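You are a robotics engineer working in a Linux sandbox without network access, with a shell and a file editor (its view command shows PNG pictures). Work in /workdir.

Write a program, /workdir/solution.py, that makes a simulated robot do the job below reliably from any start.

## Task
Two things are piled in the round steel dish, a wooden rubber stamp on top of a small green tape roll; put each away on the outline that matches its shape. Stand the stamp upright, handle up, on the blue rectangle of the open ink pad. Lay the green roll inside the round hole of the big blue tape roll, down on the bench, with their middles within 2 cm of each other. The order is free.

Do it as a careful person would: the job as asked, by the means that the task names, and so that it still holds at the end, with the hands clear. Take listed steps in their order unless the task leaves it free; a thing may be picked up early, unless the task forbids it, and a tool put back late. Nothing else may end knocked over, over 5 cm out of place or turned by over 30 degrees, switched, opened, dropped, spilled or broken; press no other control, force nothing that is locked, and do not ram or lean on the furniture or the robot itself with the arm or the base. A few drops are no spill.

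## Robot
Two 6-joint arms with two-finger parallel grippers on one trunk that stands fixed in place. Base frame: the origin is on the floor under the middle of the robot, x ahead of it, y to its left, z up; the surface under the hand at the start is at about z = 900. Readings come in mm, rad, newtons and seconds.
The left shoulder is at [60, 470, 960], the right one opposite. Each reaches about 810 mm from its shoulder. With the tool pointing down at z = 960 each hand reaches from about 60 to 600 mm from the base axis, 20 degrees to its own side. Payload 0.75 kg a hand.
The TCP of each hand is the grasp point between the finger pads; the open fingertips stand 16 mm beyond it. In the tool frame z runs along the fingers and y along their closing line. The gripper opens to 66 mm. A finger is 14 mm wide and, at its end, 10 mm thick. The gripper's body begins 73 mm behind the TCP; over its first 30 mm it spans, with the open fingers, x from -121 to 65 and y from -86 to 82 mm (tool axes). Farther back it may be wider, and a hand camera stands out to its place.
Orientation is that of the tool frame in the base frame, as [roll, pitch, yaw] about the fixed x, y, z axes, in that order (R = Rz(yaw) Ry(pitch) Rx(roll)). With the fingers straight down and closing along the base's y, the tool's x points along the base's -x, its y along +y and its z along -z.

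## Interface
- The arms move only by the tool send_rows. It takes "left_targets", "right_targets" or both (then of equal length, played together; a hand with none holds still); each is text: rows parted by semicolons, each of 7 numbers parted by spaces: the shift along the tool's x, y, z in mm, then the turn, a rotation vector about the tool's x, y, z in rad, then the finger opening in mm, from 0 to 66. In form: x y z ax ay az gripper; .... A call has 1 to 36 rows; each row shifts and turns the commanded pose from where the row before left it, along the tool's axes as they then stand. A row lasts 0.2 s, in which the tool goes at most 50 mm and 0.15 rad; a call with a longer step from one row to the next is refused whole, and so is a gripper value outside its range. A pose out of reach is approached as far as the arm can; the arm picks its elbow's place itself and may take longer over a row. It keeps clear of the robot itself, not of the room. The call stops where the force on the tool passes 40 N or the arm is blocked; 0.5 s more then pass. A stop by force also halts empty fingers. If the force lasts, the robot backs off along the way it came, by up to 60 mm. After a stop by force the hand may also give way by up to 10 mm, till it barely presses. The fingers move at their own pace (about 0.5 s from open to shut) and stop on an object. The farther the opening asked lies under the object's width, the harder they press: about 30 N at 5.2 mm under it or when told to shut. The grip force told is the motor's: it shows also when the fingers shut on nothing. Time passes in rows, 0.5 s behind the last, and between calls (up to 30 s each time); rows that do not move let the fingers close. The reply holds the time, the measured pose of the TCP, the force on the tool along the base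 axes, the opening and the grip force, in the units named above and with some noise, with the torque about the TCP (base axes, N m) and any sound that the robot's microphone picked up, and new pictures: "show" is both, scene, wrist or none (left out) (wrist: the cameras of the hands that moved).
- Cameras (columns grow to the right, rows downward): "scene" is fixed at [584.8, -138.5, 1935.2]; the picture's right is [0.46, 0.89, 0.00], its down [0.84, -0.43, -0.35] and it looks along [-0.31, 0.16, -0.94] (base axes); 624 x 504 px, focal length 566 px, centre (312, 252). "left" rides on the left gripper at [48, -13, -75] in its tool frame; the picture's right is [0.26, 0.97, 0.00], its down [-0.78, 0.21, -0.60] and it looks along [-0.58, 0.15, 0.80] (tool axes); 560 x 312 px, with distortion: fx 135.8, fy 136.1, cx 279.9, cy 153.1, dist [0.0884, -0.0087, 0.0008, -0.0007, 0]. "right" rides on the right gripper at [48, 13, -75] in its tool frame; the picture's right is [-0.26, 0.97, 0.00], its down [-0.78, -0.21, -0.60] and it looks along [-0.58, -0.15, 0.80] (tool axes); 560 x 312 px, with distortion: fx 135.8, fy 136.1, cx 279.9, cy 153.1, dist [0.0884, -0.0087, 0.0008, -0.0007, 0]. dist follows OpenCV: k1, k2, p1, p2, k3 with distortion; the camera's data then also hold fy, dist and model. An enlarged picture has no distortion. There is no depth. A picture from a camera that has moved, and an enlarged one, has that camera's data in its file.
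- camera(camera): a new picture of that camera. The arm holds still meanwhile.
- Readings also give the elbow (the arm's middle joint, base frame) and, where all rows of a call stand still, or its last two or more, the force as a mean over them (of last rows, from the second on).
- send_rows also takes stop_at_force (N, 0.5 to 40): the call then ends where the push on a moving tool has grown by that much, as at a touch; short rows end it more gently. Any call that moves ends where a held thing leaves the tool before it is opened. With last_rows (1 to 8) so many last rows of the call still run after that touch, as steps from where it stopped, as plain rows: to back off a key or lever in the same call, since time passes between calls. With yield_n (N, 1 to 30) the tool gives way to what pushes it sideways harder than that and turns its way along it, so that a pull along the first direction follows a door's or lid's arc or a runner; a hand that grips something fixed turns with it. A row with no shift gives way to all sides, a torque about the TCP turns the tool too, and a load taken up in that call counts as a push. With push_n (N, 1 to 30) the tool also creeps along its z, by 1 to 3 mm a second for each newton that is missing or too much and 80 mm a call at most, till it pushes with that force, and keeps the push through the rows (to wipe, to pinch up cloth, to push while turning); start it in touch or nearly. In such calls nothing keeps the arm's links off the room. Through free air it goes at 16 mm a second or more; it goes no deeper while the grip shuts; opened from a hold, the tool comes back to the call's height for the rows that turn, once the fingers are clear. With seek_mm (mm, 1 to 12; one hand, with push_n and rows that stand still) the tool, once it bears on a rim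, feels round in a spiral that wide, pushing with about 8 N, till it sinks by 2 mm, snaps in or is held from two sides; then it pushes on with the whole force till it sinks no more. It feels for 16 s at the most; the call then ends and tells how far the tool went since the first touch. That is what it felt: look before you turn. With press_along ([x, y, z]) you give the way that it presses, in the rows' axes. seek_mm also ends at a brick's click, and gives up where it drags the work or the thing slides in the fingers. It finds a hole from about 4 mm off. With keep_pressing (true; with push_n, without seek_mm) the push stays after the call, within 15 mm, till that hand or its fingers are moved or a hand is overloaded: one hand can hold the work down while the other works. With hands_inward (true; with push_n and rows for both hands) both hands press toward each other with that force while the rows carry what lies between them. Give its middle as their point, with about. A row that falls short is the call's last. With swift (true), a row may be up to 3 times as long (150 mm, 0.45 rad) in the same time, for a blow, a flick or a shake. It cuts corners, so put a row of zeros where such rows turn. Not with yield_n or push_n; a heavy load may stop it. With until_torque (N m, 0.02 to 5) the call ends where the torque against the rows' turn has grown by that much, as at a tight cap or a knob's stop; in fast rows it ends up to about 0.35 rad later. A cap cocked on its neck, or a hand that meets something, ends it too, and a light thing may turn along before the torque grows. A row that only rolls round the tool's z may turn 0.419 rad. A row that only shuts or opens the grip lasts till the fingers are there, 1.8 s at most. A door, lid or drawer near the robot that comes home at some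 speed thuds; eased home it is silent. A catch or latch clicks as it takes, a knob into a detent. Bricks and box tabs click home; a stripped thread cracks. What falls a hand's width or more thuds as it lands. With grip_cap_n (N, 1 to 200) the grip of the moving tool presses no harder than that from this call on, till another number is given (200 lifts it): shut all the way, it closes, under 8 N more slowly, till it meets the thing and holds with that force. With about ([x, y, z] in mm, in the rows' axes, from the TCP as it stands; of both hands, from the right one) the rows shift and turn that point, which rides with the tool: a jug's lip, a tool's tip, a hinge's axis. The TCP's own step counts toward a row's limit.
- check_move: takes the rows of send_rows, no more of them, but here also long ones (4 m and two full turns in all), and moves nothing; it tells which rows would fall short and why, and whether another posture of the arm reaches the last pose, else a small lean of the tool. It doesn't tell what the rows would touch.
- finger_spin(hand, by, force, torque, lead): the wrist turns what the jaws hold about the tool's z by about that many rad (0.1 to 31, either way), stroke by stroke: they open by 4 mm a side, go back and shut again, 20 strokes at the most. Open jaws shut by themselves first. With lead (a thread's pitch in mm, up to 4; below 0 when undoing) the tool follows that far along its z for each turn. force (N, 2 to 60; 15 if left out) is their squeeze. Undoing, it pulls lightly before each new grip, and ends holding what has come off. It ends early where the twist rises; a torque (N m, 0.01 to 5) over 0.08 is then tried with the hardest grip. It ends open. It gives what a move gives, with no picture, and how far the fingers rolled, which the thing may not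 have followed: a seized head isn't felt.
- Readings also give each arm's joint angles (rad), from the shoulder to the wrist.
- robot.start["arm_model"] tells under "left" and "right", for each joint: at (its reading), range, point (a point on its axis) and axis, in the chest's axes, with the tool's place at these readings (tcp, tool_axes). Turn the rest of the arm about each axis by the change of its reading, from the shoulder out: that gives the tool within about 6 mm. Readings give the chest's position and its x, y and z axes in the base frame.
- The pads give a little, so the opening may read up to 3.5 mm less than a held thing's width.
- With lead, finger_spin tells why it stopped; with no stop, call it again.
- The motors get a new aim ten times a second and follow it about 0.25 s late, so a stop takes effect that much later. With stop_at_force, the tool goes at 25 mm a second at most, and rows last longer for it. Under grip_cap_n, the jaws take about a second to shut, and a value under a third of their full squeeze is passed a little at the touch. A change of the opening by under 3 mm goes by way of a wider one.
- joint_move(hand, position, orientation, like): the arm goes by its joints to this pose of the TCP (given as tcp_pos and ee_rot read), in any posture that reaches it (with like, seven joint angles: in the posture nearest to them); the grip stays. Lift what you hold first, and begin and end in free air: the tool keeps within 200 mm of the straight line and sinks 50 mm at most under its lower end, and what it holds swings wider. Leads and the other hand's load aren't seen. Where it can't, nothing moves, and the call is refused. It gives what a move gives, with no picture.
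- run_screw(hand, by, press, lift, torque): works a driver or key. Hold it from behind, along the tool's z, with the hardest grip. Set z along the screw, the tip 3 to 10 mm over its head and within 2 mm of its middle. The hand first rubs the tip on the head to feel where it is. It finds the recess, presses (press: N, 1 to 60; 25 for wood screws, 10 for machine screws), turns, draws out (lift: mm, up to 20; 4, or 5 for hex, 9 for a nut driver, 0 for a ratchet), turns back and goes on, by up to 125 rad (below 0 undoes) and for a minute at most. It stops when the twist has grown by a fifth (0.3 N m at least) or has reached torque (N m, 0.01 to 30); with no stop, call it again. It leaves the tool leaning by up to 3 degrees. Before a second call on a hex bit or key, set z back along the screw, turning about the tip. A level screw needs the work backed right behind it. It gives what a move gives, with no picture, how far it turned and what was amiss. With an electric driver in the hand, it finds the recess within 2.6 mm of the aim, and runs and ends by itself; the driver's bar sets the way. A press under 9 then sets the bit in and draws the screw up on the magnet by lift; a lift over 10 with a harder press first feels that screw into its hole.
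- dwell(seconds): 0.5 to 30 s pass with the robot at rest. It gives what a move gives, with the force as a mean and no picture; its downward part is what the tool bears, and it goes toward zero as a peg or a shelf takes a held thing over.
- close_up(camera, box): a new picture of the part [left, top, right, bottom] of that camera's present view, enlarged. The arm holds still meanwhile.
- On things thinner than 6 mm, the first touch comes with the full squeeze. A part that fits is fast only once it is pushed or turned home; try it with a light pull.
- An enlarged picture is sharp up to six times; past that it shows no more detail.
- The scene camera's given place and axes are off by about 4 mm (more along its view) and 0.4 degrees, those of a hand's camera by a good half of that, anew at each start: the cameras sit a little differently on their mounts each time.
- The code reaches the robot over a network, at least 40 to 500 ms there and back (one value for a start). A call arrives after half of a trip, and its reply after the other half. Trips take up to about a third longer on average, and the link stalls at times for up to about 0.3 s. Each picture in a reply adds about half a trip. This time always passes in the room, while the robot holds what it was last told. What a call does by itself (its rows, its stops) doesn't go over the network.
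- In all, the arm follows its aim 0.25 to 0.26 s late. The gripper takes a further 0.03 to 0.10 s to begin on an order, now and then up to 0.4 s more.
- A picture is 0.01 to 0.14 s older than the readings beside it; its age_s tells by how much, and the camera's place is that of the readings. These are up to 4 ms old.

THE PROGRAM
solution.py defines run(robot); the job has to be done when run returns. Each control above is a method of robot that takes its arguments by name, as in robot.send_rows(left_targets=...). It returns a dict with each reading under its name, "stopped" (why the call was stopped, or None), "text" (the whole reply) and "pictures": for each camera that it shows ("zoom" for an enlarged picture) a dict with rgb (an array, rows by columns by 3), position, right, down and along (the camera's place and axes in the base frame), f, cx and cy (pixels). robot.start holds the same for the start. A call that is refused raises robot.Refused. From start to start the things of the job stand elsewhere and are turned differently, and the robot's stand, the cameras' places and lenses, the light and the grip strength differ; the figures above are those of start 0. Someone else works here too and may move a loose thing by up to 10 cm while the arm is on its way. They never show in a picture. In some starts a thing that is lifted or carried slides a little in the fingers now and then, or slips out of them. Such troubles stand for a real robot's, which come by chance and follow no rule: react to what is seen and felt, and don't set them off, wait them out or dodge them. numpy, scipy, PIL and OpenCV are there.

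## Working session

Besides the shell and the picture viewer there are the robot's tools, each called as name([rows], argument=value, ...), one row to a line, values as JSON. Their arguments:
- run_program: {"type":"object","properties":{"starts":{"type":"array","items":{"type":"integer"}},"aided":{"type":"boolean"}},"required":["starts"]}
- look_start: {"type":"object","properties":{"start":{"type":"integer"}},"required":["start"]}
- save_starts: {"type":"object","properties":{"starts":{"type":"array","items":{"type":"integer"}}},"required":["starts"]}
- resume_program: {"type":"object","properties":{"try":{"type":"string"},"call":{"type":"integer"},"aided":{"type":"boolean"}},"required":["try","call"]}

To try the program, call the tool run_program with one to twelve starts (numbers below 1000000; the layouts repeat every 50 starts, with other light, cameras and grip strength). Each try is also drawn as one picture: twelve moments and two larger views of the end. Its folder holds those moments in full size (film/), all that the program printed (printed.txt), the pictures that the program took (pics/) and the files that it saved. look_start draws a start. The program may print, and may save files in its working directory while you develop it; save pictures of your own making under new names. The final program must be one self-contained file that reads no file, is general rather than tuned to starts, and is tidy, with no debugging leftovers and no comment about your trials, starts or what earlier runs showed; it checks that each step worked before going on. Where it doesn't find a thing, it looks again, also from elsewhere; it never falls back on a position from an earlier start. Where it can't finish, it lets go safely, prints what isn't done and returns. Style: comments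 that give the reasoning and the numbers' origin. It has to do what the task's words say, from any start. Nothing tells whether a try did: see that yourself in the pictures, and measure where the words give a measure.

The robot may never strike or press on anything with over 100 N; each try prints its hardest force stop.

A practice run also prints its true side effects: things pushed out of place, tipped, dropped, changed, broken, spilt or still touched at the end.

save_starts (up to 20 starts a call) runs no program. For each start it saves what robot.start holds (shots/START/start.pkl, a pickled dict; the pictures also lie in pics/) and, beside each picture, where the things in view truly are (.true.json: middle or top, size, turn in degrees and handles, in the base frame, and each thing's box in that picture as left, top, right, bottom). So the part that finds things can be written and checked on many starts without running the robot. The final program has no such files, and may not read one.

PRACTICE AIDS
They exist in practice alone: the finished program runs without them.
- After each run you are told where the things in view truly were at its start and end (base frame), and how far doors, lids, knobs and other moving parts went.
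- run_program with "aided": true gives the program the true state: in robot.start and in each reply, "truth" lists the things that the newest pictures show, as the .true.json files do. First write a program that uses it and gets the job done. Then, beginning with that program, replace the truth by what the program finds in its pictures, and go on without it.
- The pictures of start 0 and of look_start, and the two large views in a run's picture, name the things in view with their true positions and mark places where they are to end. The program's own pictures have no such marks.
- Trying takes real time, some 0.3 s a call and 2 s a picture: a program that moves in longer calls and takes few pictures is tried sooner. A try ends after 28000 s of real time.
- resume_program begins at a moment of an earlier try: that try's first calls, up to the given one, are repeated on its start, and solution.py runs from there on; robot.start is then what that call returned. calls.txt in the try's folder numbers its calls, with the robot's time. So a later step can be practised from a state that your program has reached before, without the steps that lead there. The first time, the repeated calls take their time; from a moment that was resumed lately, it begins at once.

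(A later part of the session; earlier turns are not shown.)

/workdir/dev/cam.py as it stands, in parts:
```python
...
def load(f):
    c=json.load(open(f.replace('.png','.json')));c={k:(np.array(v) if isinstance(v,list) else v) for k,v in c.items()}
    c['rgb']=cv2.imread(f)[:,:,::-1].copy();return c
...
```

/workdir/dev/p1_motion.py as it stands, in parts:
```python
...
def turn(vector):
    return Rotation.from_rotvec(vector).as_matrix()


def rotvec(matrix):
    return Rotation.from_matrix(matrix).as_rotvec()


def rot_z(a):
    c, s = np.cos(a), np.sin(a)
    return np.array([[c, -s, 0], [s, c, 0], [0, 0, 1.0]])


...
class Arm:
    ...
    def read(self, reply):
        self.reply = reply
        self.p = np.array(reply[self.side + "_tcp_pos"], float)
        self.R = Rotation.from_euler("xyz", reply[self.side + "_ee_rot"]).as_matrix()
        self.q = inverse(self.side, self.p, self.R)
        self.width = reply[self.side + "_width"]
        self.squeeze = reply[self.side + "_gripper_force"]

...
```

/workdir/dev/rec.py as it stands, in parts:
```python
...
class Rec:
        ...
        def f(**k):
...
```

View /workdir/dev/m.png

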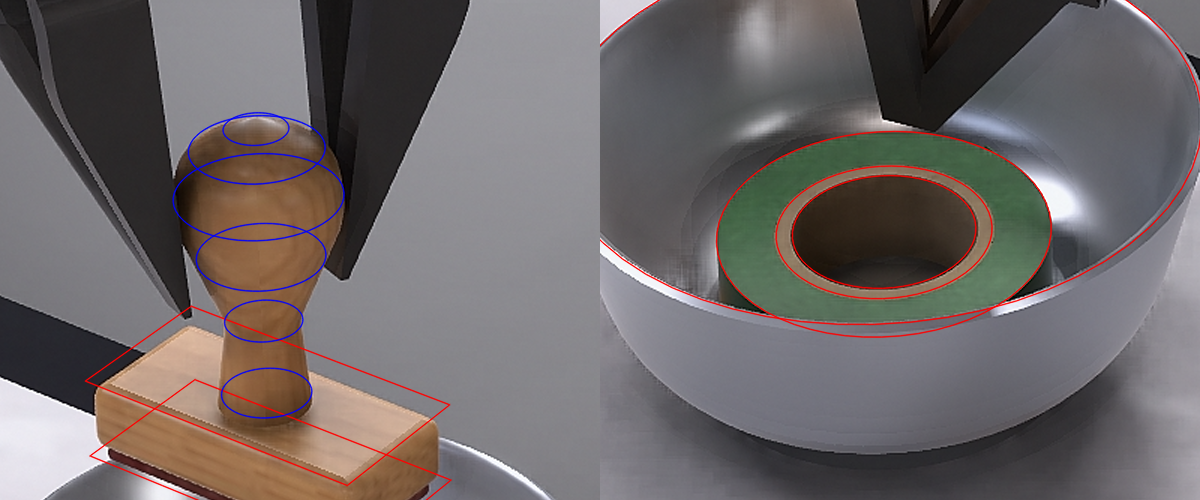

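```bash
cd /workdir; cat > dev/p2_vision.py <<'E'


BENCH = 900.0


def circle(radius, z, count=40):
    a = np.arange(count) * 2 * np.pi / count
    return np.c_[radius * np.cos(a), radius * np.sin(a), np.full(count, z)]


def turned(*profile, count=40):
    return np.vstack([circle(radius, z, count) for radius, z in profile])


def slab(half_x, half_y, z, corner=0.0):
    return np.vstack([circle(corner, z, 8 if corner else 1) + [i * (half_x - corner), j * (half_y - corner), 0]
                      for i in (-1, 1) for j in (-1, 1)])


class Shape:
    def __init__(self, name, colour, parts, hole=None, yaws=1):
        self.name, self.colour, self.parts, self.hole, self.yaws = name, colour, parts, hole, yaws


def stamp_shape(x=(30.8, 15.8, 3.0, 18.0, 2.0, 8.7, 7.3, 36.0, 12.0, 15.0, 15.6, 12.7, 77.5)):
    return Shape("stamp", "wood", [
        np.vstack([slab(x[0] - x[4], x[1] - x[4], x[2]), slab(x[0], x[1], x[2] + x[4], x[4]), slab(x[0], x[1], x[3] - x[4], x[4]), slab(x[0] - x[4], x[1] - x[4], x[3])]),
        turned((x[5], 18), (x[6], x[7]), count=16),
        turned((x[6], x[7]), (x[8], 49), (x[9], 58), (x[10], 65), (x[11], 72.5), (6, x[12]), count=20)], yaws=12)


STAMP = stamp_shape()
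GREEN = Shape("green roll", "green", [turned((31, 0), (31, 19))], hole=circle(20, 19))
BLUE = Shape("blue roll", "blue", [turned((56, 0), (56, 25))], hole=circle(41, 25))
PAD = Shape("ink pad", "blue", [slab(48, 29, 0)], yaws=18)


def finger_shape(width, x=(3.0, 2.5, 16.0, 12.0, 17.0, 0.0)):
    finger = np.array([[s * half, x[5] + thick, z] for s in (-1, 1)
                       for half, thick, z in ((x[0], 0, x[2]), (x[0], x[1], x[2]), (x[3], 0, -24), (x[3], x[4], -24))])
    finger[:, 1] += width / 2
    return Shape("fingers", "dark", [finger, finger * [1, -1, 1]])


def ramp(value, low, high):
    return np.clip((value - low) / (high - low), 0, 1)


class View:
    def __init__(self, picture, arm=None):
        self.rgb = picture["rgb"].astype(np.float32)
        self.origin = np.array(picture["position"], float)
        self.axes = np.array([picture["right"], picture["down"], picture["along"]], float)
        self.focal = np.array([picture["f"], picture.get("fy", picture["f"])])
        self.centre = np.array([picture["cx"], picture["cy"]]) - 0.5
        self.dist = picture.get("dist", np.zeros(5))
        self.size = np.array(self.rgb.shape[1::-1])
        self.pivot = self.origin
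        self.maps = {}
        self.blocked = np.zeros(self.rgb.shape[:2], np.uint8)
        if arm is not None:
            self.origin = self.origin + arm.R @ arm.mount
            self.pivot = arm.p
            for side in (1, -1):
                finger = np.array([[s * half, side * (arm.width / 2 + y), z] for s in (-1, 1)
                                   for half, thick, z in ((4, 3.5, 17), (13, 19, -24), (20, 30, -50)) for y in (-1, thick)])
                hull = cv2.convexHull(self.pixels(arm.p + finger @ arm.R.T).astype(np.float32))
                cv2.fillConvexPoly(self.blocked, np.round(hull).astype(np.int32), 1)

    def plane(self, points, tilt=None):
        if tilt is not None:
            points = self.pivot + (points - self.pivot) @ tilt
        d = (points - self.origin) @ self.axes.T
        return d[..., :2] / np.maximum(d[..., 2:], 1.0)

    def pixels(self, points, tilt=None):
        x, y = np.moveaxis(self.plane(points, tilt), -1, 0)
        k1, k2, p1, p2, _ = self.dist
        r = np.minimum(x * x + y * y, 5.0)
        k = 1 + k1 * r + k2 * r * r
        bent = np.stack([x * k + 2 * p1 * x * y + p2 * (r + 2 * x * x), y * k + p1 * (r + 2 * y * y) + 2 * p2 * x * y], -1)
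        return np.clip(self.centre + self.focal * bent, -3000, 3000)

    def likeness(self, colour):
        if colour not in self.maps:
            smooth = cv2.GaussianBlur(self.rgb, (0, 0), 0.7)
            level = smooth.max(2)
            pale = (level > 0.7 * np.percentile(level, 90)) & (smooth.min(2) > 0.8 * level) & (level < 250)
            white = np.median(smooth[pale], 0) if pale.sum() > 500 else np.ones(3)
            r, g, b = np.moveaxis(np.log(smooth * white.mean() / white + 8), -1, 0)
            self.maps = {
                "blue": ramp(b - r, 0.25, 0.5) * ramp(b - g, 0.1, 0.25),
                "green": ramp(g - np.maximum(r, b), 0.06, 0.2),
                "wood": ramp(r - b, 0.25, 0.5) * ramp(r - g, 0.08, 0.18) * ramp(g - b, 0.03, 0.15),
                "dark": 1 - ramp(level / np.percentile(level, 90), 0.3, 0.55)}
        return self.maps[colour]

    def sees(self, pixels, cover=None):
        at = np.round(pixels).astype(int)
        inside = ((at >= 1) & (at < self.size - 1)).all(-1)
        at = np.clip(at, 0, self.size - 1)
        hidden = self.blocked[at[..., 1], at[..., 0]] > 0
        if cover:
            hidden |= self.likeness(cover)[at[..., 1], at[..., 0]] > 0.4
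        return inside & ~hidden


def sample(image, pixels):
    grid = pixels.astype(np.float32).reshape(-1, pixels.shape[-2], 2)
    values = cv2.remap(image.astype(np.float32, copy=False), grid, None, cv2.INTER_LINEAR, borderMode=cv2.BORDER_REPLICATE)
    return values.reshape(pixels.shape[:-1] + image.shape[2:])


def outline(view, shape, p, R, tilt=None, spacing=3.0):
    loops = []
    for part in shape.parts + ([] if shape.hole is None else [shape.hole]):
        flat = view.plane(p + part @ R.T, tilt)
        order = cv2.convexHull(flat.astype(np.float32) * 1000, returnPoints=False)[:, 0]
        order = np.append(order, order[0])
        loops.append((part[order], flat[order]))
    points, tangents = [], []
    for index, (loop, _) in enumerate(loops):
        edges = np.diff(loop, axis=0)
        lengths = np.linalg.norm(edges, axis=1) + 1e-9
        ends = np.cumsum(lengths)
        along = np.arange(spacing / 2, ends[-1], spacing)
        k = np.searchsorted(ends, along)
        tangent = edges[k] / lengths[k, None]
        point = loop[k + 1] - tangent * (ends[k] - along)[:, None]
        keep = np.ones(len(point), bool)
        if index < len(shape.parts):
            flat = view.plane(p + point @ R.T, tilt)
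            for other, (_, hull) in enumerate(loops[:len(shape.parts)]):
                if other != index:
                    side, to = np.diff(hull, axis=0), flat[:, None] - hull[:-1]
                    keep &= (side[:, 0] * to[..., 1] - side[:, 1] * to[..., 0] < 0).any(1)
        else:
            tangent = -tangent
        points.append(point[keep])
        tangents.append(tangent[keep])
    points, tangents = np.vstack(points), np.vstack(tangents)
    at = view.pixels(p + points @ R.T, tilt)
    step = view.pixels(p + (points + 0.1 * tangents) @ R.T, tilt) - at
    length = np.linalg.norm(step, axis=1) + 1e-9
    return points, at, step[:, ::-1] * [1, -1] / length[:, None], 10 * length


def contrast(view, shape, at, normals, gap, cover=None):
    inner, outer = at - gap * normals, at + gap * normals
    seen = view.sees(inner, cover) & view.sees(outer, cover)
    likeness = view.likeness(shape.colour)
    gain = (sample(likeness, inner) - sample(likeness, outer)) * seen
    return gain.sum(-1) / np.maximum(seen.sum(-1), 0.45 * seen.shape[-1])


class Estimate:
    """Pose of a thing, the hand's tilt error, and their joint covariance."""

    def __init__(self, shape, p, R, spread, tilt=None):
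        self.shape, self.p, self.R = shape, np.array(p, float), R
        self.tilt = np.eye(3) if tilt is None else tilt
        self.cov = np.diag(np.square(spread)) if np.ndim(spread) == 1 else spread
        self.score = 0.0

    def shifted(self, x):
        return self.p + x[:3], turn(x[3:6]) @ self.R, turn(x[6:]) @ self.tilt


def spread(across, height, tip, yaw, hand):
    return np.array([across, across, height, *np.radians([tip, tip, yaw, hand, hand, hand])]) + 1e-6


def find_edges(view, colour, at, normals, reach, cover):
    offsets = np.arange(-reach - 3, reach + 3.01, 0.5)
    line = at[:, None] + offsets[:, None] * normals[:, None]
    likeness = sample(view.likeness(colour), line)
    drop = ndimage.correlate1d(likeness, np.r_[np.ones(5), 0, -np.ones(5)] / 5, axis=1)
    best = 6 + np.argmax((drop - 0.25 * np.abs(offsets) / reach)[:, 6:-6], axis=1)
    row = np.arange(len(at))[:, None]
    window = best[:, None] + np.arange(-5, 6)
    colours = sample(view.rgb, line)[row, window]
    inside, outside = colours[:, :2].mean(1), colours[:, -2:].mean(1)
    change = inside - outside
    share = np.einsum("nkc,nc->nk", colours - outside[:, None], change) / ((change**2).sum(1)[:, None] + 1)
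    found = offsets[best] + 0.5 * (np.clip(share, 0, 1).sum(1) - 5.5)
    seen = view.sees(line[row, window], cover).all(1)
    return found, ramp(drop[row[:, 0], best], 0.25, 0.6) * seen


def refine(view, prior, start=None, cover=None):
    shape = prior.shape
    firmness = np.linalg.inv(prior.cov)
    x = np.zeros(9) if start is None else start
    probes = np.diag([0.1] * 3 + [0.001] * 6)
    for reach_mm in (8, 6, 4, 3, 2, 2):
        points, at, normals, scale = outline(view, shape, *prior.shifted(x))
        reach = float(np.clip(np.ceil(reach_mm * np.median(scale)), 2, 24))
        found, weight = find_edges(view, shape.colour, at, normals, reach, cover)
        slopes = []
        for probe in probes:
            p, R, tilt = prior.shifted(x + probe)
            slopes.append(((view.pixels(p + points @ R.T, tilt) - at) * normals).sum(1) / probe.sum())
        J = np.array(slopes).T
        noise = np.hypot(0.4, 0.4 * np.median(scale))
        weight = weight * np.minimum(scale / np.median(scale), 1) * 25 / len(at) / noise**2
        step = np.zeros(9)
        for _ in range(4):
            w = weight / (1 + ((found - J @ step) / max(noise, reach / 4))**2)**2
            information = J.T @ (w[:, None] * J) + firmness
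            step = np.linalg.solve(information, J.T @ (w * found) - firmness @ x)
        x = x + step
    p, R, tilt = prior.shifted(x)
    result = Estimate(shape, p, R, np.linalg.inv(information), tilt)
    _, at, normals, scale = outline(view, shape, p, R, tilt)
    result.score = contrast(view, shape, at, normals, max(1.5, 2 * np.median(scale)), cover)
    result.surprise = np.sqrt(x @ firmness @ x)
    return result


def scan(view, shape, rests, area, tilt=None, cover=None, count=5):
    (x0, x1), (y0, y1) = area
    cell = 50.0
    shifts = np.stack(np.meshgrid(*[np.arange(-6, 7) * cell / 12] * 2, [0.0]), -1).reshape(-1, 3)
    likeness = view.likeness(shape.colour)
    middle = np.vstack(shape.parts).mean(0)
    found = []

    def best_near(p, R):
        _, at, normals, scale = outline(view, shape, p, R, tilt, spacing=6.0)
        moved = view.pixels(p + R @ middle + shifts, tilt) - view.pixels(p + R @ middle, tilt)
        scores = contrast(view, shape, at + moved[:, None], normals, max(1.5, 3.5 * np.median(scale)), cover)
        return scores.max(), p + shifts[scores.argmax()], R

    for height, R in rests:
        for x in np.arange(x0, x1 + cell / 2, cell):
            for y in np.arange(y0, y1 + cell / 2, cell):
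                p = np.array([x, y, height]) - (R @ middle) * [1, 1, 0]
                near = view.pixels(p + R @ middle + shifts * (1.2 if shape.hole is None else 2.0), tilt)
                if 0.04 < np.mean(sample(likeness, near) * view.sees(near)) < 0.97:
                    found.append(best_near(p, R))
    picked = []
    for _, p, R in sorted(found, key=lambda f: -f[0]):
        if len(picked) < count and all(np.linalg.norm(p - q) > 15 or np.abs(R - S).max() > 0.5 for _, q, S in picked):
            picked.append(best_near(p, R))
    return [(p, R) for score, p, R in picked if score > 0.15]


def upright(shape, height):
    return [(height, rot_z(k * np.pi / shape.yaws)) for k in range(shape.yaws)]
E
cat > dev/t_scene.py <<'E'
import sys,pickle,json,time
exec(open('/workdir/dev/p1_motion.py').read()+open('/workdir/dev/p2_vision.py').read())
np.set_printoptions(precision=1,suppress=True,linewidth=200)
def overlay(view,es,s=1):
    im=cv2.resize(view.rgb.astype(np.uint8),None,fx=s,fy=s,interpolation=cv2.INTER_CUBIC)
    for e in es:
        _,at,n,_=outline(view,e.shape,e.p,e.R,e.tilt)
        for a,v in zip(at,view.sees(at)): cv2.circle(im,tuple(np.int32(((a+.5)*s-.5)*16)),12,(255,0,0) if v else (255,255,0),-1,cv2.LINE_AA,4)
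    return im
if __name__=='__main__':
  for s in range(40):
    d=pickle.load(open(f'/workdir/shots/{s}/start.pkl','rb'));T=json.load(open(f'/workdir/shots/{s}/pics/000_scene.true.json'))['things']
    v=View(d['pictures']['scene']);o=[];t0=time.time()
    for sh,z,n,k in((STAMP,926,'rubber stamp','centre'),(PAD,914,'ink pad','top'),(BLUE,900,'masking tape','centre')):
        t=[x for x in T if x['name']==n and k in x][0]
        es=sorted([refine(v,Estimate(sh,p,R,spread(10,2,1,20,0))) for p,R in scan(v,sh,upright(sh,z),((200,650),(-500,500)))],key=lambda e:-e.score)
        if not es: o.append('NONE');continue
        e=es[0];dy=(np.degrees(np.arctan2(e.R[1,0],e.R[0,0]))-t['yaw']+90)%180-90
        other=max([f.score for f in es if np.linalg.norm(f.p-e.p)>40]+[0])
        o.append(f"{e.score:.2f} ({other:.2f}) {e.p[0]-t[k][0]:5.0f} {e.p[1]-t[k][1]:4.0f}"+(f" y{dy:4.0f}" if sh.yaws>1 else ''))
    print(f'{s:2d}',' | '.join(o),'%.1fs'%(time.time()-t0))
E
python3 dev/t_scene.py
```

```text
 0 0.83 (0.42)     3   13 y   4 | 0.40 (0.29)  -203 -225 y -18 | 0.98 (0.14)     2   14 6.5s
 1 0.84 (0.24)    11   -4 y   2 | 0.30 (0.30)     5    0 y   7 | 0.88 (0.12)    13   -3 3.6s
 2 0.84 (0.00)    -6   13 y   4 | 0.42 (0.39)  -192  436 y -64 | 0.99 (0.19)    -5   11 4.5s
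 3 0.80 (0.38)     1    4 y  -4 | 0.67 (0.65)  -145  855 y -73 | 0.87 (0.16)     0    2 4.7s
 4 0.81 (0.26)    -3    2 y  -6 | 0.43 (0.36)  -171  757 y  64 | 0.88 (0.00)    -2    3 3.6s
 5 0.70 (0.37)     3    6 y   2 | 0.37 (0.33)   -74  288 y -83 | 0.86 (0.15)     0    8 3.7s
 6 0.66 (0.25)     4   -4 y   1 | 0.45 (0.44)     8   -1 y   0 | 0.90 (0.15)    -0   -4 3.1s
 7 0.66 (0.38)    13    2 y   1 | 0.31 (0.24)    14   -8 y  -0 | 0.97 (0.10)    11    3 4.1s
 8 0.63 (0.32)     1    8 y   1 | 0.36 (0.29)    -1    7 y  -6 | 0.96 (0.00)     2    8 4.5s
 9 0.80 (0.36)     2   -3 y   3 | 0.49 (0.41)  -244   -4 y  19 | 0.99 (0.19)     4   -2 5.6s
10 0.86 (0.30)    13    3 y  -5 | 0.38 (0.36)    18    0 y   1 | 0.96 (0.00)    11    3 4.4s
11 0.81 (0.34)     2    3 y   3 | 0.47 (0.41)  -102  339 y -73 | 0.39 (0.12)     3    2 4.1s
12 0.73 (0.00)     7   -7 y   3 | 0.47 (0.46)  -149 -202 y -82 | 0.99 (0.15)     6   -8 5.6s
13 0.87 (0.45)    -1    6 y   3 | 0.43 (0.40)     6    2 y   8 | 0.99 (0.13)    -3    7 4.6s
14 0.78 (0.29)     2   15 y  -3 | 0.40 (0.31)  -155  492 y -86 | 0.45 (0.15)     2   15 3.5s
15 0.68 (0.28)    -2   -5 y   2 | 0.74 (0.41)    -4   -7 y   1 | 0.88 (0.24)    -3   -4 4.5s
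16 0.69 (0.00)     8   -9 y   2 | 0.39 (0.21)    10  -14 y  -0 | 0.93 (0.23)     7   -5 4.1s
17 0.77 (0.00)   -10   -1 y   2 | 0.76 (0.70)   -89  396 y  70 | 0.99 (0.13)   -10   -2 4.6s
18 0.60 (0.36)     6    1 y   1 | 0.49 (0.37)  -192 -241 y -37 | 0.85 (0.00)     2    0 3.8s
19 0.78 (0.40)    -4   -8 y  -2 | 0.30 (0.28)  -112  674 y -50 | 0.53 (0.00)    -6   -9 3.9s
20 0.91 (0.17)     2    0 y   5 | 0.66 (0.64)  -176  734 y  19 | 0.93 (0.16)     3    1 5.2s
21 0.53 (0.35)    -0    3 y  -1 | 0.49 (0.38)  -218   10 y  42 | 0.64 (0.16)    -1    7 4.6s
22 0.76 (0.56)     4   -6 y  -1 | 0.44 (0.34)  -194 -304 y -85 | 0.89 (0.19)     6   -7 4.4s
23 0.86 (0.61)     8   -2 y   4 | 0.26 (0.22)    12  -32 y -89 | 0.97 (0.07)     8   -0 4.2s
24 0.81 (0.62)     8   -4 y  -0 | 0.38 (0.26)  -172  -41 y -34 | 0.97 (0.15)     8   -5 4.9s
25 0.89 (0.48)    -1   -7 y   4 | 0.71 (0.67)  -222  481 y  11 | 0.96 (0.09)    -1   -7 5.3s
26 0.79 (0.38)     3   -1 y  -5 | 0.51 (0.42)  -189  146 y -64 | 0.84 (0.15)     3   -1 5.5s
27 0.82 (0.58)    -3    3 y   4 | 0.40 (0.00)    -2   -3 y   0 | 0.99 (0.17)    -3   -1 4.1s
28 0.73 (0.29)    -7    7 y  -8 | 0.38 (0.00)    -5   10 y  -0 | 0.96 (0.00)    -5    6 4.3s
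29 0.68 (0.00)     4    6 y  -1 | 0.45 (0.23)     3   11 y  -1 | 0.83 (0.14)     4    4 4.1s
30 0.85 (0.38)     5   10 y   3 | 0.37 (0.19)     6   12 y  -0 | 0.81 (0.19)     5   11 5.0s
31 0.83 (0.76)    -8    7 y   4 | 0.38 (0.00)    -4   -1 y   2 | 0.93 (0.13)    -9    9 4.3s
32 0.87 (0.35)     9    4 y  -2 | 0.41 (0.38)  -182  638 y  74 | 0.91 (0.15)    10    3 4.1s
33 0.87 (0.53)    -2  -13 y   3 | 0.39 (0.38)  -135  477 y   3 | 0.99 (0.14)    -1  -14 4.7s
34 0.68 (0.58)    -6    1 y   5 | 0.34 (0.28)  -208  431 y  87 | 0.92 (0.15)    -5    1 4.2s
35 0.83 (0.44)     7   -2 y  -3 | 0.44 (0.39)  -152  585 y -11 | 0.55 (0.11)     9   -0 4.8s
36 0.67 (0.30)     5   -5 y  -5 | 0.39 (0.39)    30  -19 y -90 | 0.51 (0.14)     5   -5 3.9s
37 0.59 (0.41)    -6    8 y   0 | 0.33 (0.32)   -15    5 y   1 | 0.45 (0.10)   -10    6 4.4s
38 0.80 (0.45)    -7    7 y  -8 | 0.35 (0.33)  -182 -263 y -78 | 0.93 (0.12)    -5    9 5.4s
39 0.90 (0.00)    -2   -1 y   1 | 0.39 (0.24)  -159  309 y  59 | 0.82 (0.17)    -2   -2 5.9s
```

```bash
cd /workdir; cat > dev/t2.py <<'E'
from t_scene import *
ims=[]
for s in (0,1,2,4,8,15):
    d=pickle.load(open(f'/workdir/shots/{s}/start.pkl','rb'));T=json.load(open(f'/workdir/shots/{s}/pics/000_scene.true.json'))['things']
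    v=View(d['pictures']['scene']);t=[x for x in T if x['name']=='ink pad' and 'top' in x][0]
    e=refine(v,Estimate(PAD,t['top'],rot_z(np.radians(t['yaw'])),spread(10,2,1,20,0)))
    u,w=np.int32(v.pixels(e.p));a=overlay(v,[e],3)[(w-45)*3:(w+45)*3,(u-45)*3:(u+45)*3]
    b=cv2.resize(v.likeness('blue'),None,fx=3,fy=3)[(w-45)*3:(w+45)*3,(u-45)*3:(u+45)*3]
    ims.append(np.vstack([a,np.dstack([b*255]*3).astype(np.uint8)]))
cv2.imwrite('/workdir/dev/m.png',np.hstack(ims)[:,:,::-1])
E
cd dev; python3 t2.py
```

```text
(no output)
```

View /workdir/dev/m.png

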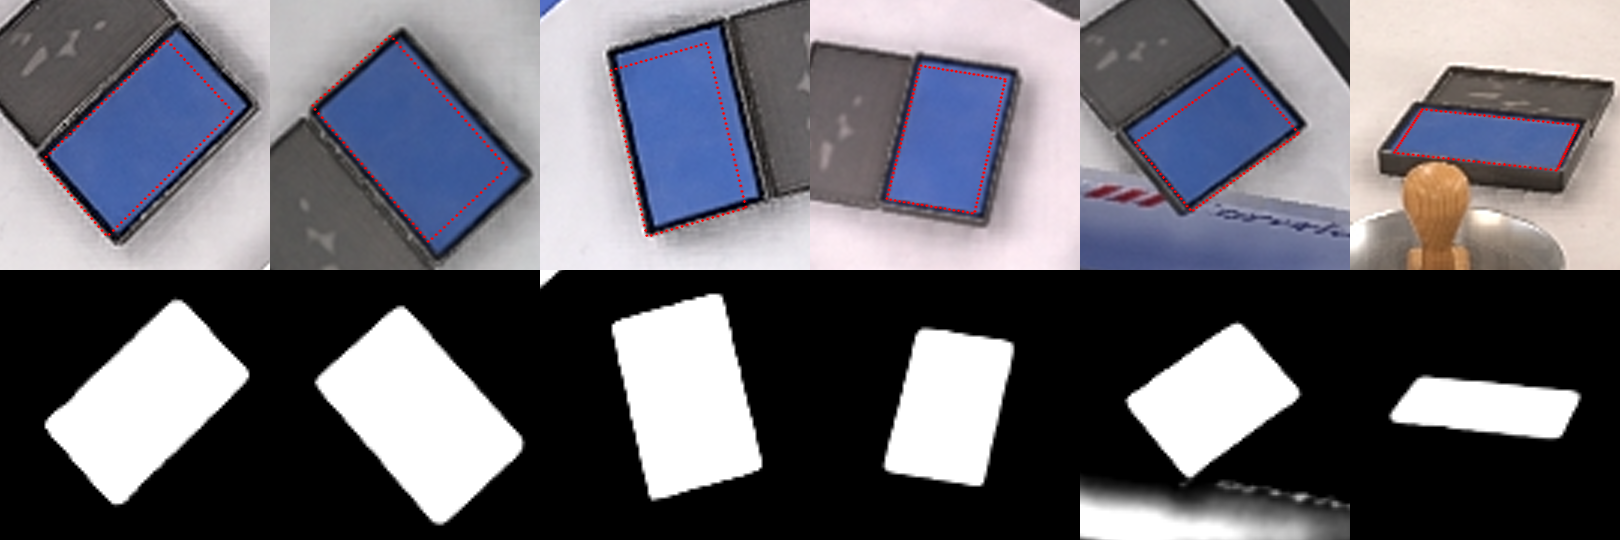

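```bash
cd /workdir; python3 - <<'E'
s=open('dev/p2_vision.py').read()
s=s.replace('''"blue": ramp(b - r, 0.25, 0.5) * ramp(b - g, 0.1, 0.25),''','''"blue": ramp(b - r, 0.25, 0.5) * ramp(b - g, 0.1, 0.25) * ramp(level / np.percentile(level, 90), 0.25, 0.42),''')
s=s.replace('slab(48, 29, 0)','slab(51, 32, 0)')
open('dev/p2_vision.py','w').write(s)
E
cat > dev/t_fing.py <<'E'
from t_scene import *
from scipy.optimize import minimize
V=[]
for s in range(40):
    d=pickle.load(open(f'/workdir/shots/{s}/start.pkl','rb'))
    for h in('left','right'):
        V.append((s,h,View(d['pictures'][h]),np.array(d[h+'_tcp_pos']),Rotation.from_euler('xyz',d[h+'_ee_rot']).as_matrix(),d[h+'_width']))
def fs(w,x):
    sh=finger_shape(w,x);return sh
def fit(x,V):
    out=[]
    for s,h,v,p,R,w in V:
        sh=fs(w,x)
        out.append(refine(v,Estimate(sh,p,R,spread(3,3,.25,.25,0))))
    return out
if __name__=='__main__':
    x=np.array((3.0, 2.5, 16.0, 12.0, 17.0, 0.0))
    es=fit(x,V[:6])
    ims=[overlay(v[2],[e],2)[160:500,340:800] for v,e in zip(V,es)]
    for v,e in zip(V,es): print(v[4].T@(e.p-v[3]),e.score)
    cv2.imwrite('/workdir/dev/m.png',np.vstack([np.hstack(ims[:3]),np.hstack(ims[3:])])[:,:,::-1])
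E
cd dev; python3 t_fing.py
```

```text
[ 6.1 -0.1  2.5] 0.6537260267469618
[ 2.6 -0.4  2.5] 0.616456561618381
[-0.8  0.6  4.8] 0.6676216549343533
[ 2.2 -1.6  5.2] 0.6639175415039062
[4.1 1.2 2.9] 0.578575939602322
[ 1.9 -1.3  4.7] 0.598204845852322
```

View /workdir/dev/m.png

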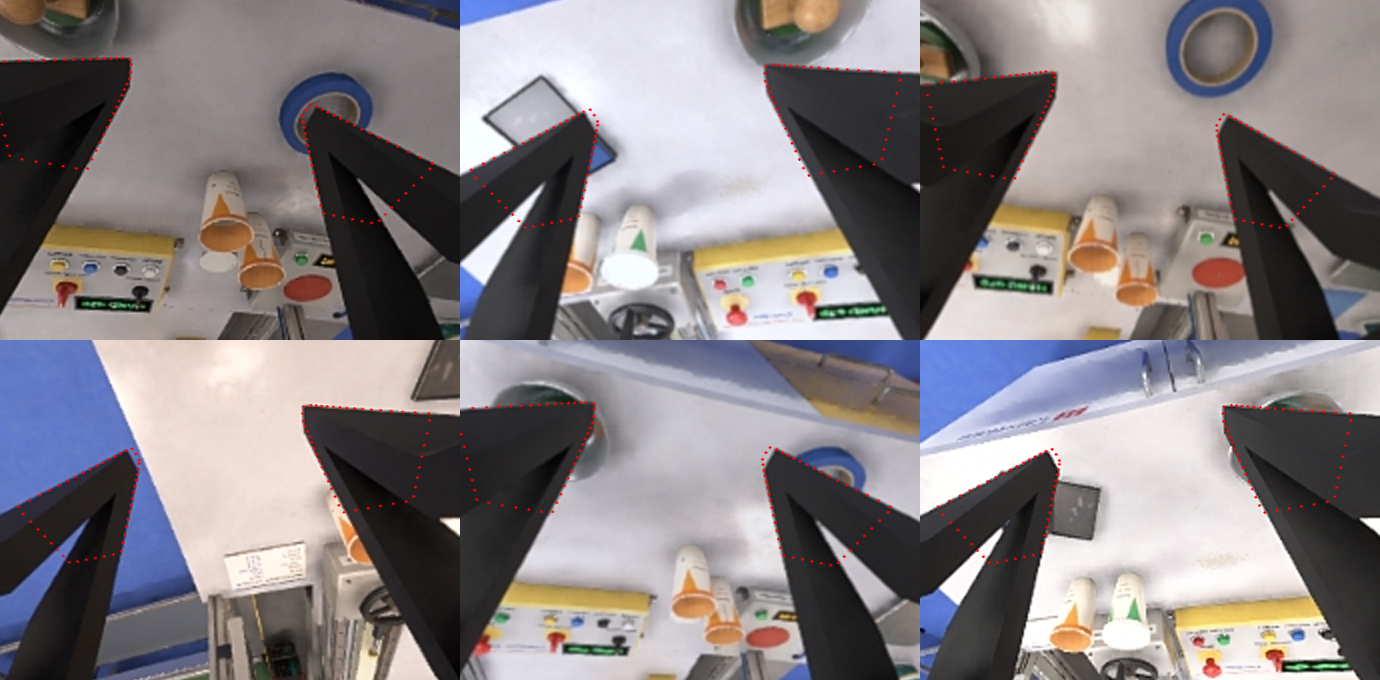

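```bash
cd /workdir; cat > dev/shapefit.py <<'E'
from t_scene import *
from scipy.spatial import cKDTree
def edges(v,e,cover=None):
    _,at,n,sc=outline(v,e.shape,e.p,e.R,e.tilt,spacing=1.5)
    f,w=find_edges(v,e.shape.colour,at,n,max(3,np.ceil(2.5*np.median(sc))),cover)
    k=w>.7
    return (at+f[:,None]*n)[k],np.median(sc)
def dist(v,sh,pose,E):
    _,at,n,_=outline(v,sh,*pose,spacing=.7)
    i=cKDTree(at).query(E)[1]
    return ((E-at[i])*n[i]).sum(1)
def shapefit(make,x,items,sig,iters=4):
    # items: (view, prior estimate, extra, cover)
    x=np.array(x,float);x0=x.copy();n=len(x)
    for it in range(iters):
        H=np.diag(1/np.square(sig));g=-H@(x-x0);rs=[];es=[]
        for v,pr,ex,cover in items:
            sh=make(x,ex);pr.shape=sh;e=refine(v,pr,cover=cover);es.append(e);E,sc=edges(v,e,cover)
            if len(E)<15: continue
            pose=(e.p,e.R,e.tilt);r=dist(v,sh,pose,E);rs.append(np.median(np.abs(r)))
            Js=np.array([(dist(v,make(x+.2*np.eye(n)[i],ex),pose,E)-r)/.2 for i in range(n)]).T
            pb=np.array([.1]*3+[.001]*6)
            Jp=np.array([(dist(v,sh,e.shifted(pb*np.eye(9)[i]),E)-r)/pb[i] for i in range(9)]).T
            w=1/(1+(r/(.5+.4*sc))**2)**2/(.3+.15*sc)**2*min(1,60/len(E));w[np.abs(Js).max(1)>6*sc]=0;w[np.abs(Jp[:,:3]).max(1)>6*sc]=0
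            d=np.r_[e.p-pr.p,rotvec(e.R@pr.R.T),rotvec(e.tilt@pr.tilt.T)];F=np.linalg.inv(pr.cov)
            A=np.linalg.inv(Jp.T@(w[:,None]*Jp)+F);B=Js.T@(w[:,None]*Jp)
            H=H+Js.T@(w[:,None]*Js)-B@A@B.T;g=g-Js.T@(w*r)+B@A@(Jp.T@(w*r)+F@d)
        x=x+np.linalg.solve(H,g);print(np.round(x,2).tolist(),'res %.3f'%np.mean(rs))
    return x,es
if __name__=='__main__':
    from t_fing import V
    def make(x,w):
        f=np.array([[s*half+x[6],x[5]+th+w/2,z] for s in(-1,1) for half,th,z in((x[0],0,x[2]),(x[0],x[1],x[2]),(x[3],0,-24),(x[3],x[4],-24))])
        return Shape('f','dark',[f+[x[7],0,0],f*[-1,-1,1]+[x[7],0,0]])
    items=[(v,Estimate(None,p,R,spread(2.3,3,.25,.25,0)),w,None) for s,h,v,p,R,w in V]
    x,es=shapefit(make,(3.0,2.0,17.0,12.0,17.0,0.0,0,0),items,[3,3,3,5,5,.3,.5,2])
    D=np.array([v[4].T@(e.p-v[3]) for v,e in zip(V,es)])
    print(D[::2].mean(0),D[1::2].mean(0),D.std(0),np.abs(D).max(0),np.sort([e.score for e in es]).round(2)[[0,1,2,5,40,-1]].tolist())
E
cd dev; python3 shapefit.py
```

```text
[3.13, 1.47, 16.06, 11.88, 16.59, -0.5, 0.03, 1.17] res 0.256
[3.37, 0.79, 15.94, 11.88, 16.67, -0.58, 0.01, 1.43] res 0.220
[4.07, -0.89, 15.46, 12.04, 16.37, -0.42, 0.01, 2.8] res 0.206
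[4.41, -1.18, 14.16, 12.64, 15.32, 0.11, 0.01, 3.3] res 0.266
[ 2.1 -0.5  0.5] [1.7 0.5 0.2] [1.8 1.4 1.6] [6.9 3.5 4.2] [0.5, 0.52, 0.55, 0.6, 0.64, 0.68]
```

```bash
cd /workdir; cat > dev/t3.py <<'E'
from shapefit import *
from t_fing import V
def make(x,w):
    f=np.array([[s*half,x[5]+th+w/2,z] for s in(-1,1) for half,th,z in((x[0],0,x[2]),(x[0],x[1],x[2]),(x[3],0,-24),(x[3],x[4],-24))])
    return Shape('f','dark',[f+[x[6],0,0],f*[-1,-1,1]+[x[6],0,0]])
from scipy.optimize import least_squares
sub=V[:40]
x=np.array((3.1,1.5,16.0,11.9,16.6,-.5,1.2))
for it in range(3):
    es=[refine(v,Estimate(make(x,w),p,R,spread(2.3,3,.25,.25,0))) for s,h,v,p,R,w in V]
    Es=[]
    for (s,h,v,p,R,w),e in zip(V,es):
        E,_=edges(v,e);pts,at,_,_=outline(v,e.shape,e.p,e.R,spacing=.7);Es.append(E[pts[cKDTree(at).query(E)[1],2]>-20])
    D=np.array([v[4].T@(e.p-v[3]) for v,e in zip(V,es)]);m=D.mean(0);print('mean',m,D.std(0))
    def res(y):
        return np.concatenate([dist(v,make(y,w),(e.p-R@m,e.R,None),E) for (s,h,v,p,R,w),e,E in zip(V,es,Es)])
    f=least_squares(res,x,loss='cauchy',f_scale=.4,diff_step=None,x_scale=1,jac=lambda y:np.array([(res(y+.05*d)-res(y-.05*d))/.1 for d in np.eye(7)]).T,max_nfev=6);x=f.x;print(x.round(2).tolist(),np.median(np.abs(f.fun)))
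ims=[overlay(v[2],[e],4)[400:720,800:1400] for v,e in zip(V[:4],es)]
cv2.imwrite('/workdir/dev/m.png',np.vstack([np.hstack(ims[:2]),np.hstack(ims[2:])])[:,:,::-1])
E
cd dev; time python3 t3.py
```

```text
mean [3.  0.  2.5] [1.8 1.4 1.6]
[4.38, 1.6, 15.33, 12.01, 17.72, -1.14, 5.07] 0.8868081160318331
mean [-0.1  0.  -1.3] [1.8 1.4 1.6]
[3.69, 1.16, 14.75, 12.02, 17.66, -1.13, 4.82] 0.2931235899492129
mean [0.1 0.  0. ] [1.8 1.4 1.6]
[4.55, 1.47, 11.6, 11.66, 17.54, -1.49, 5.3] 0.179926767068955
real	0m43.429s
user	0m30.996s
sys	0m14.197s
```

View /workdir/dev/m.png

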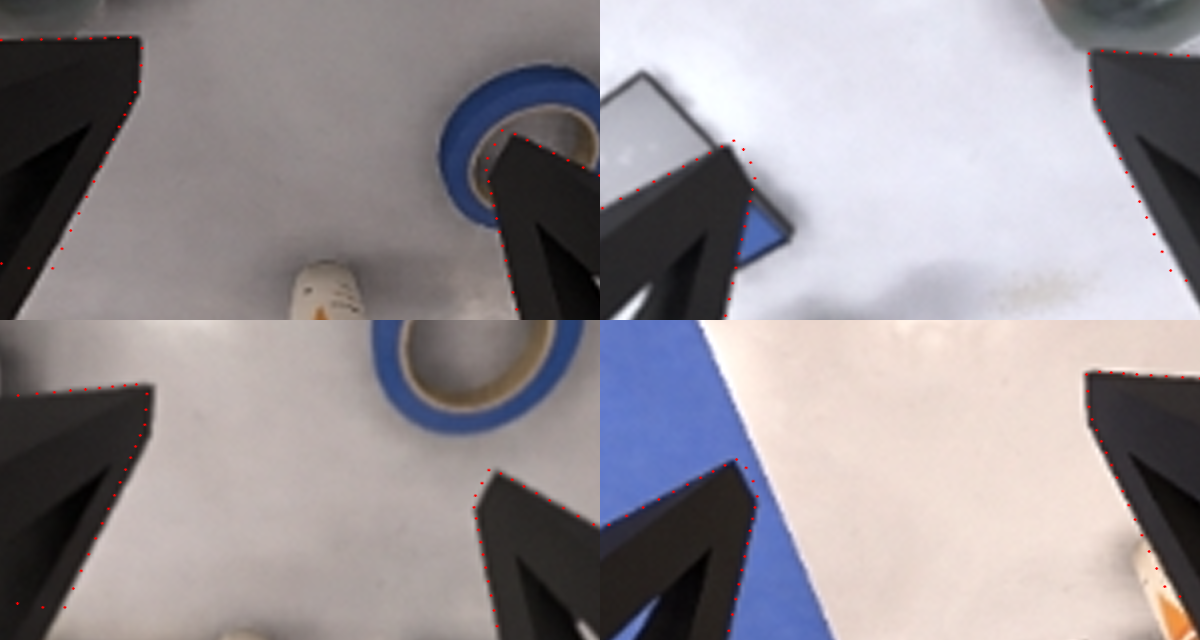

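```bash
cd /workdir; sed -i 's/x=np.array((3.1,1.5,16.0,11.9,16.6,-.5,1.2))/x=np.array((4.55, 1.47, 11.6, 11.66, 17.54, -1.49, 5.3))/; s/range(3):/range(5):/; s/max_nfev=6/max_nfev=12/' dev/t3.py; cd dev; python3 t3.py
```

```text
mean [ 0.1 -0.1 -0.3] [1.8 1.4 1.5]
[4.55, 1.46, 11.05, 11.64, 16.85, -1.61, 5.53] 0.17225043804082224
mean [ 0.  -0.  -0.1] [1.8 1.4 1.5]
[4.61, 1.3, 10.91, 11.57, 17.01, -1.62, 5.56] 0.16797371173180553
mean [ 0. -0. -0.] [1.8 1.4 1.5]
[4.55, 1.45, 10.69, 11.51, 16.94, -1.73, 5.67] 0.1598512955670656
mean [ 0.  -0.  -0.1] [1.8 1.4 1.5]
[4.55, 1.35, 10.4, 11.52, 16.46, -1.83, 5.84] 0.15492558662474257
mean [ 0.   0.  -0.1] [1.8 1.5 1.5]
[4.52, 1.33, 10.02, 11.43, 16.21, -1.97, 6.03] 0.1514860519954518
```

View /workdir/dev/m.png

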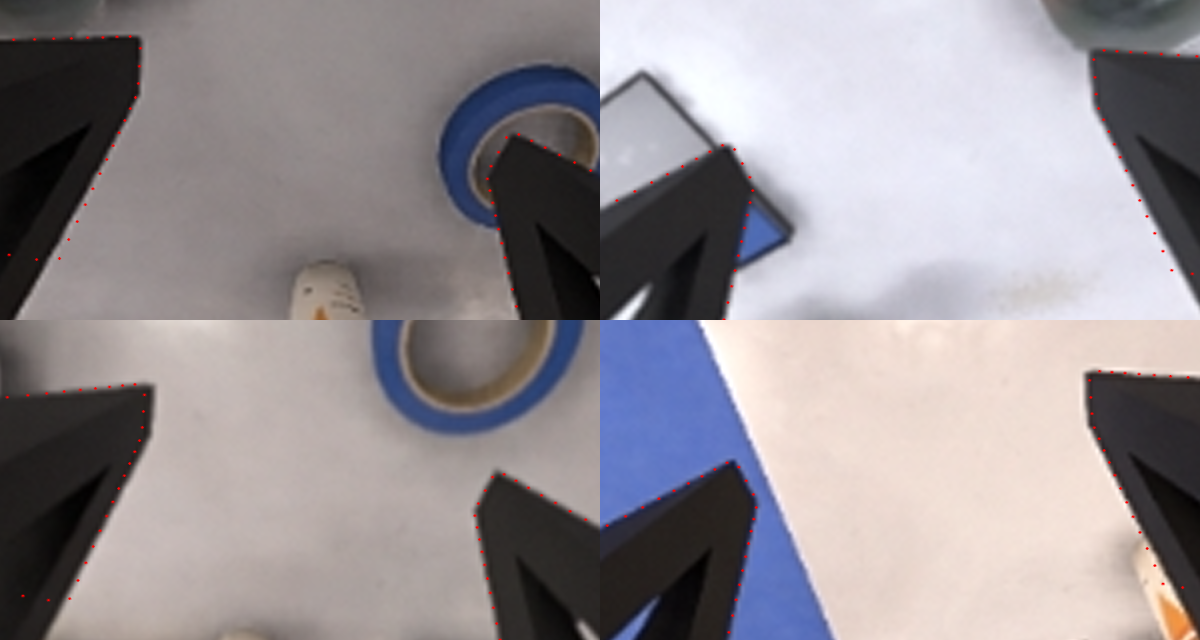

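```bash
cd /workdir; cat > dev/t3.py <<'E'
from shapefit import *
from t_fing import V
def make(x,w,h):
    s=1 if h=='right' else -1
    P=[]
    for k,y in((1,x[:6]),(-1,x[6:])):
        P.append(np.array([[y[0],1,y[1]],[y[2],0,y[3]],[y[4],17,-24],[y[5],0,-24]])*[1,s*k,1]+[0,s*k*w/2,0])
    return Shape('f','dark',P)
from scipy.optimize import least_squares
x=np.array((7,14,-1,14,17,-7)*2,float)
for it in range(5):
    es=[refine(v,Estimate(make(x,w,h),p,R,spread(2.3,3,.25,.25,0))) for s,h,v,p,R,w in V]
    Es=[]
    for (s,h,v,p,R,w),e in zip(V,es):
        E,_=edges(v,e);pts,at,_,_=outline(v,e.shape,e.p,e.R,spacing=.7);Es.append(E[pts[cKDTree(at).query(E)[1],2]>-20])
    D=np.array([v[4].T@(e.p-v[3])*[1,1 if v[1]=='right' else -1,1] for v,e in zip(V,es)]);m=D.mean(0);print('mean',m,D.std(0))
    def res(y):
        return np.concatenate([dist(v,make(y,w,h),(e.p-R@(m*[1,1 if h=='right' else -1,1]),e.R,None),v.pixels(p)*0+E+0) if False else dist(v,make(y,w,h),(e.p,e.R,None),E) for (s,h,v,p,R,w),e,E in zip(V,es,Es)])
    f=least_squares(res,x,loss='cauchy',f_scale=.4,jac=lambda y:np.array([(res(y+.05*d)-res(y-.05*d))/.1 for d in np.eye(12)]).T,max_nfev=6);x=f.x
    # move the model by the mean offset, re-cut on the same planes
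    for k,o in((1,0),(-1,6)):
        cam=np.array([48,13,-75.]);P=make(x,66,'right').parts[o//6];Q=P+m
        Q=cam+(Q-cam)*((P[:,1]-cam[1])/(Q[:,1]-cam[1]))[:,None] if k==-1 else Q
        x[o:o+4]=Q[:2,[0,2]].ravel()
        for j in(0,1): x[o+4+j]=Q[j,0]+(Q[j+2,0]-Q[j,0])*(-24-Q[j,2])/(Q[j+2,2]-Q[j,2])
    print(x.round(2).tolist(),np.median(np.abs(f.fun)))
print(np.abs(D).max(0),np.sort([e.score for e in es]).round(2)[[0,1,2,5,40,-1]].tolist())
ims=[overlay(v[2],[e],4)[400:720,800:1400] for v,e in zip(V[:4],es)]
cv2.imwrite('/workdir/dev/m.png',np.vstack([np.hstack(ims[:2]),np.hstack(ims[2:])])[:,:,::-1])
E
cd dev; time python3 t3.py
```

```text
mean [-0.4  0.1  2.5] [1.7 1.3 1.4]
[6.38, 20.59, -3.39, 18.27, 16.38, -6.73, 7.72, 17.06, -1.26, 15.28, 16.5, -9.29] 0.26521649006875214
mean [0.1 0.  0.3] [1.9 1.4 1.8]
[5.9, 22.25, -3.19, 18.72, 16.6, -6.66, 7.77, 17.09, -1.26, 14.98, 16.7, -9.42] 0.11382222530104016
mean [ 0.  0. -0.] [1.9 1.4 1.8]
[5.9, 22.24, -3.16, 18.96, 16.66, -6.62, 7.8, 16.98, -1.24, 15.01, 16.71, -9.45] 0.10938640117287085
mean [ 0.  0. -0.] [1.9 1.4 1.8]
[5.78, 22.6, -3.25, 18.3, 16.68, -6.55, 7.8, 16.94, -1.26, 14.96, 16.7, -9.45] 0.10941941811413386
mean [ 0.  0. -0.] [1.9 1.4 1.8]
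[5.86, 22.39, -3.15, 18.78, 16.69, -6.55, 7.78, 17.0, -1.28, 14.91, 16.69, -9.46] 0.10810190293764116
[5.2 3.1 4.8] [0.57, 0.57, 0.59, 0.64, 0.69, 0.75]
real	1m18.448s
user	1m8.825s
sys	0m12.068s
```

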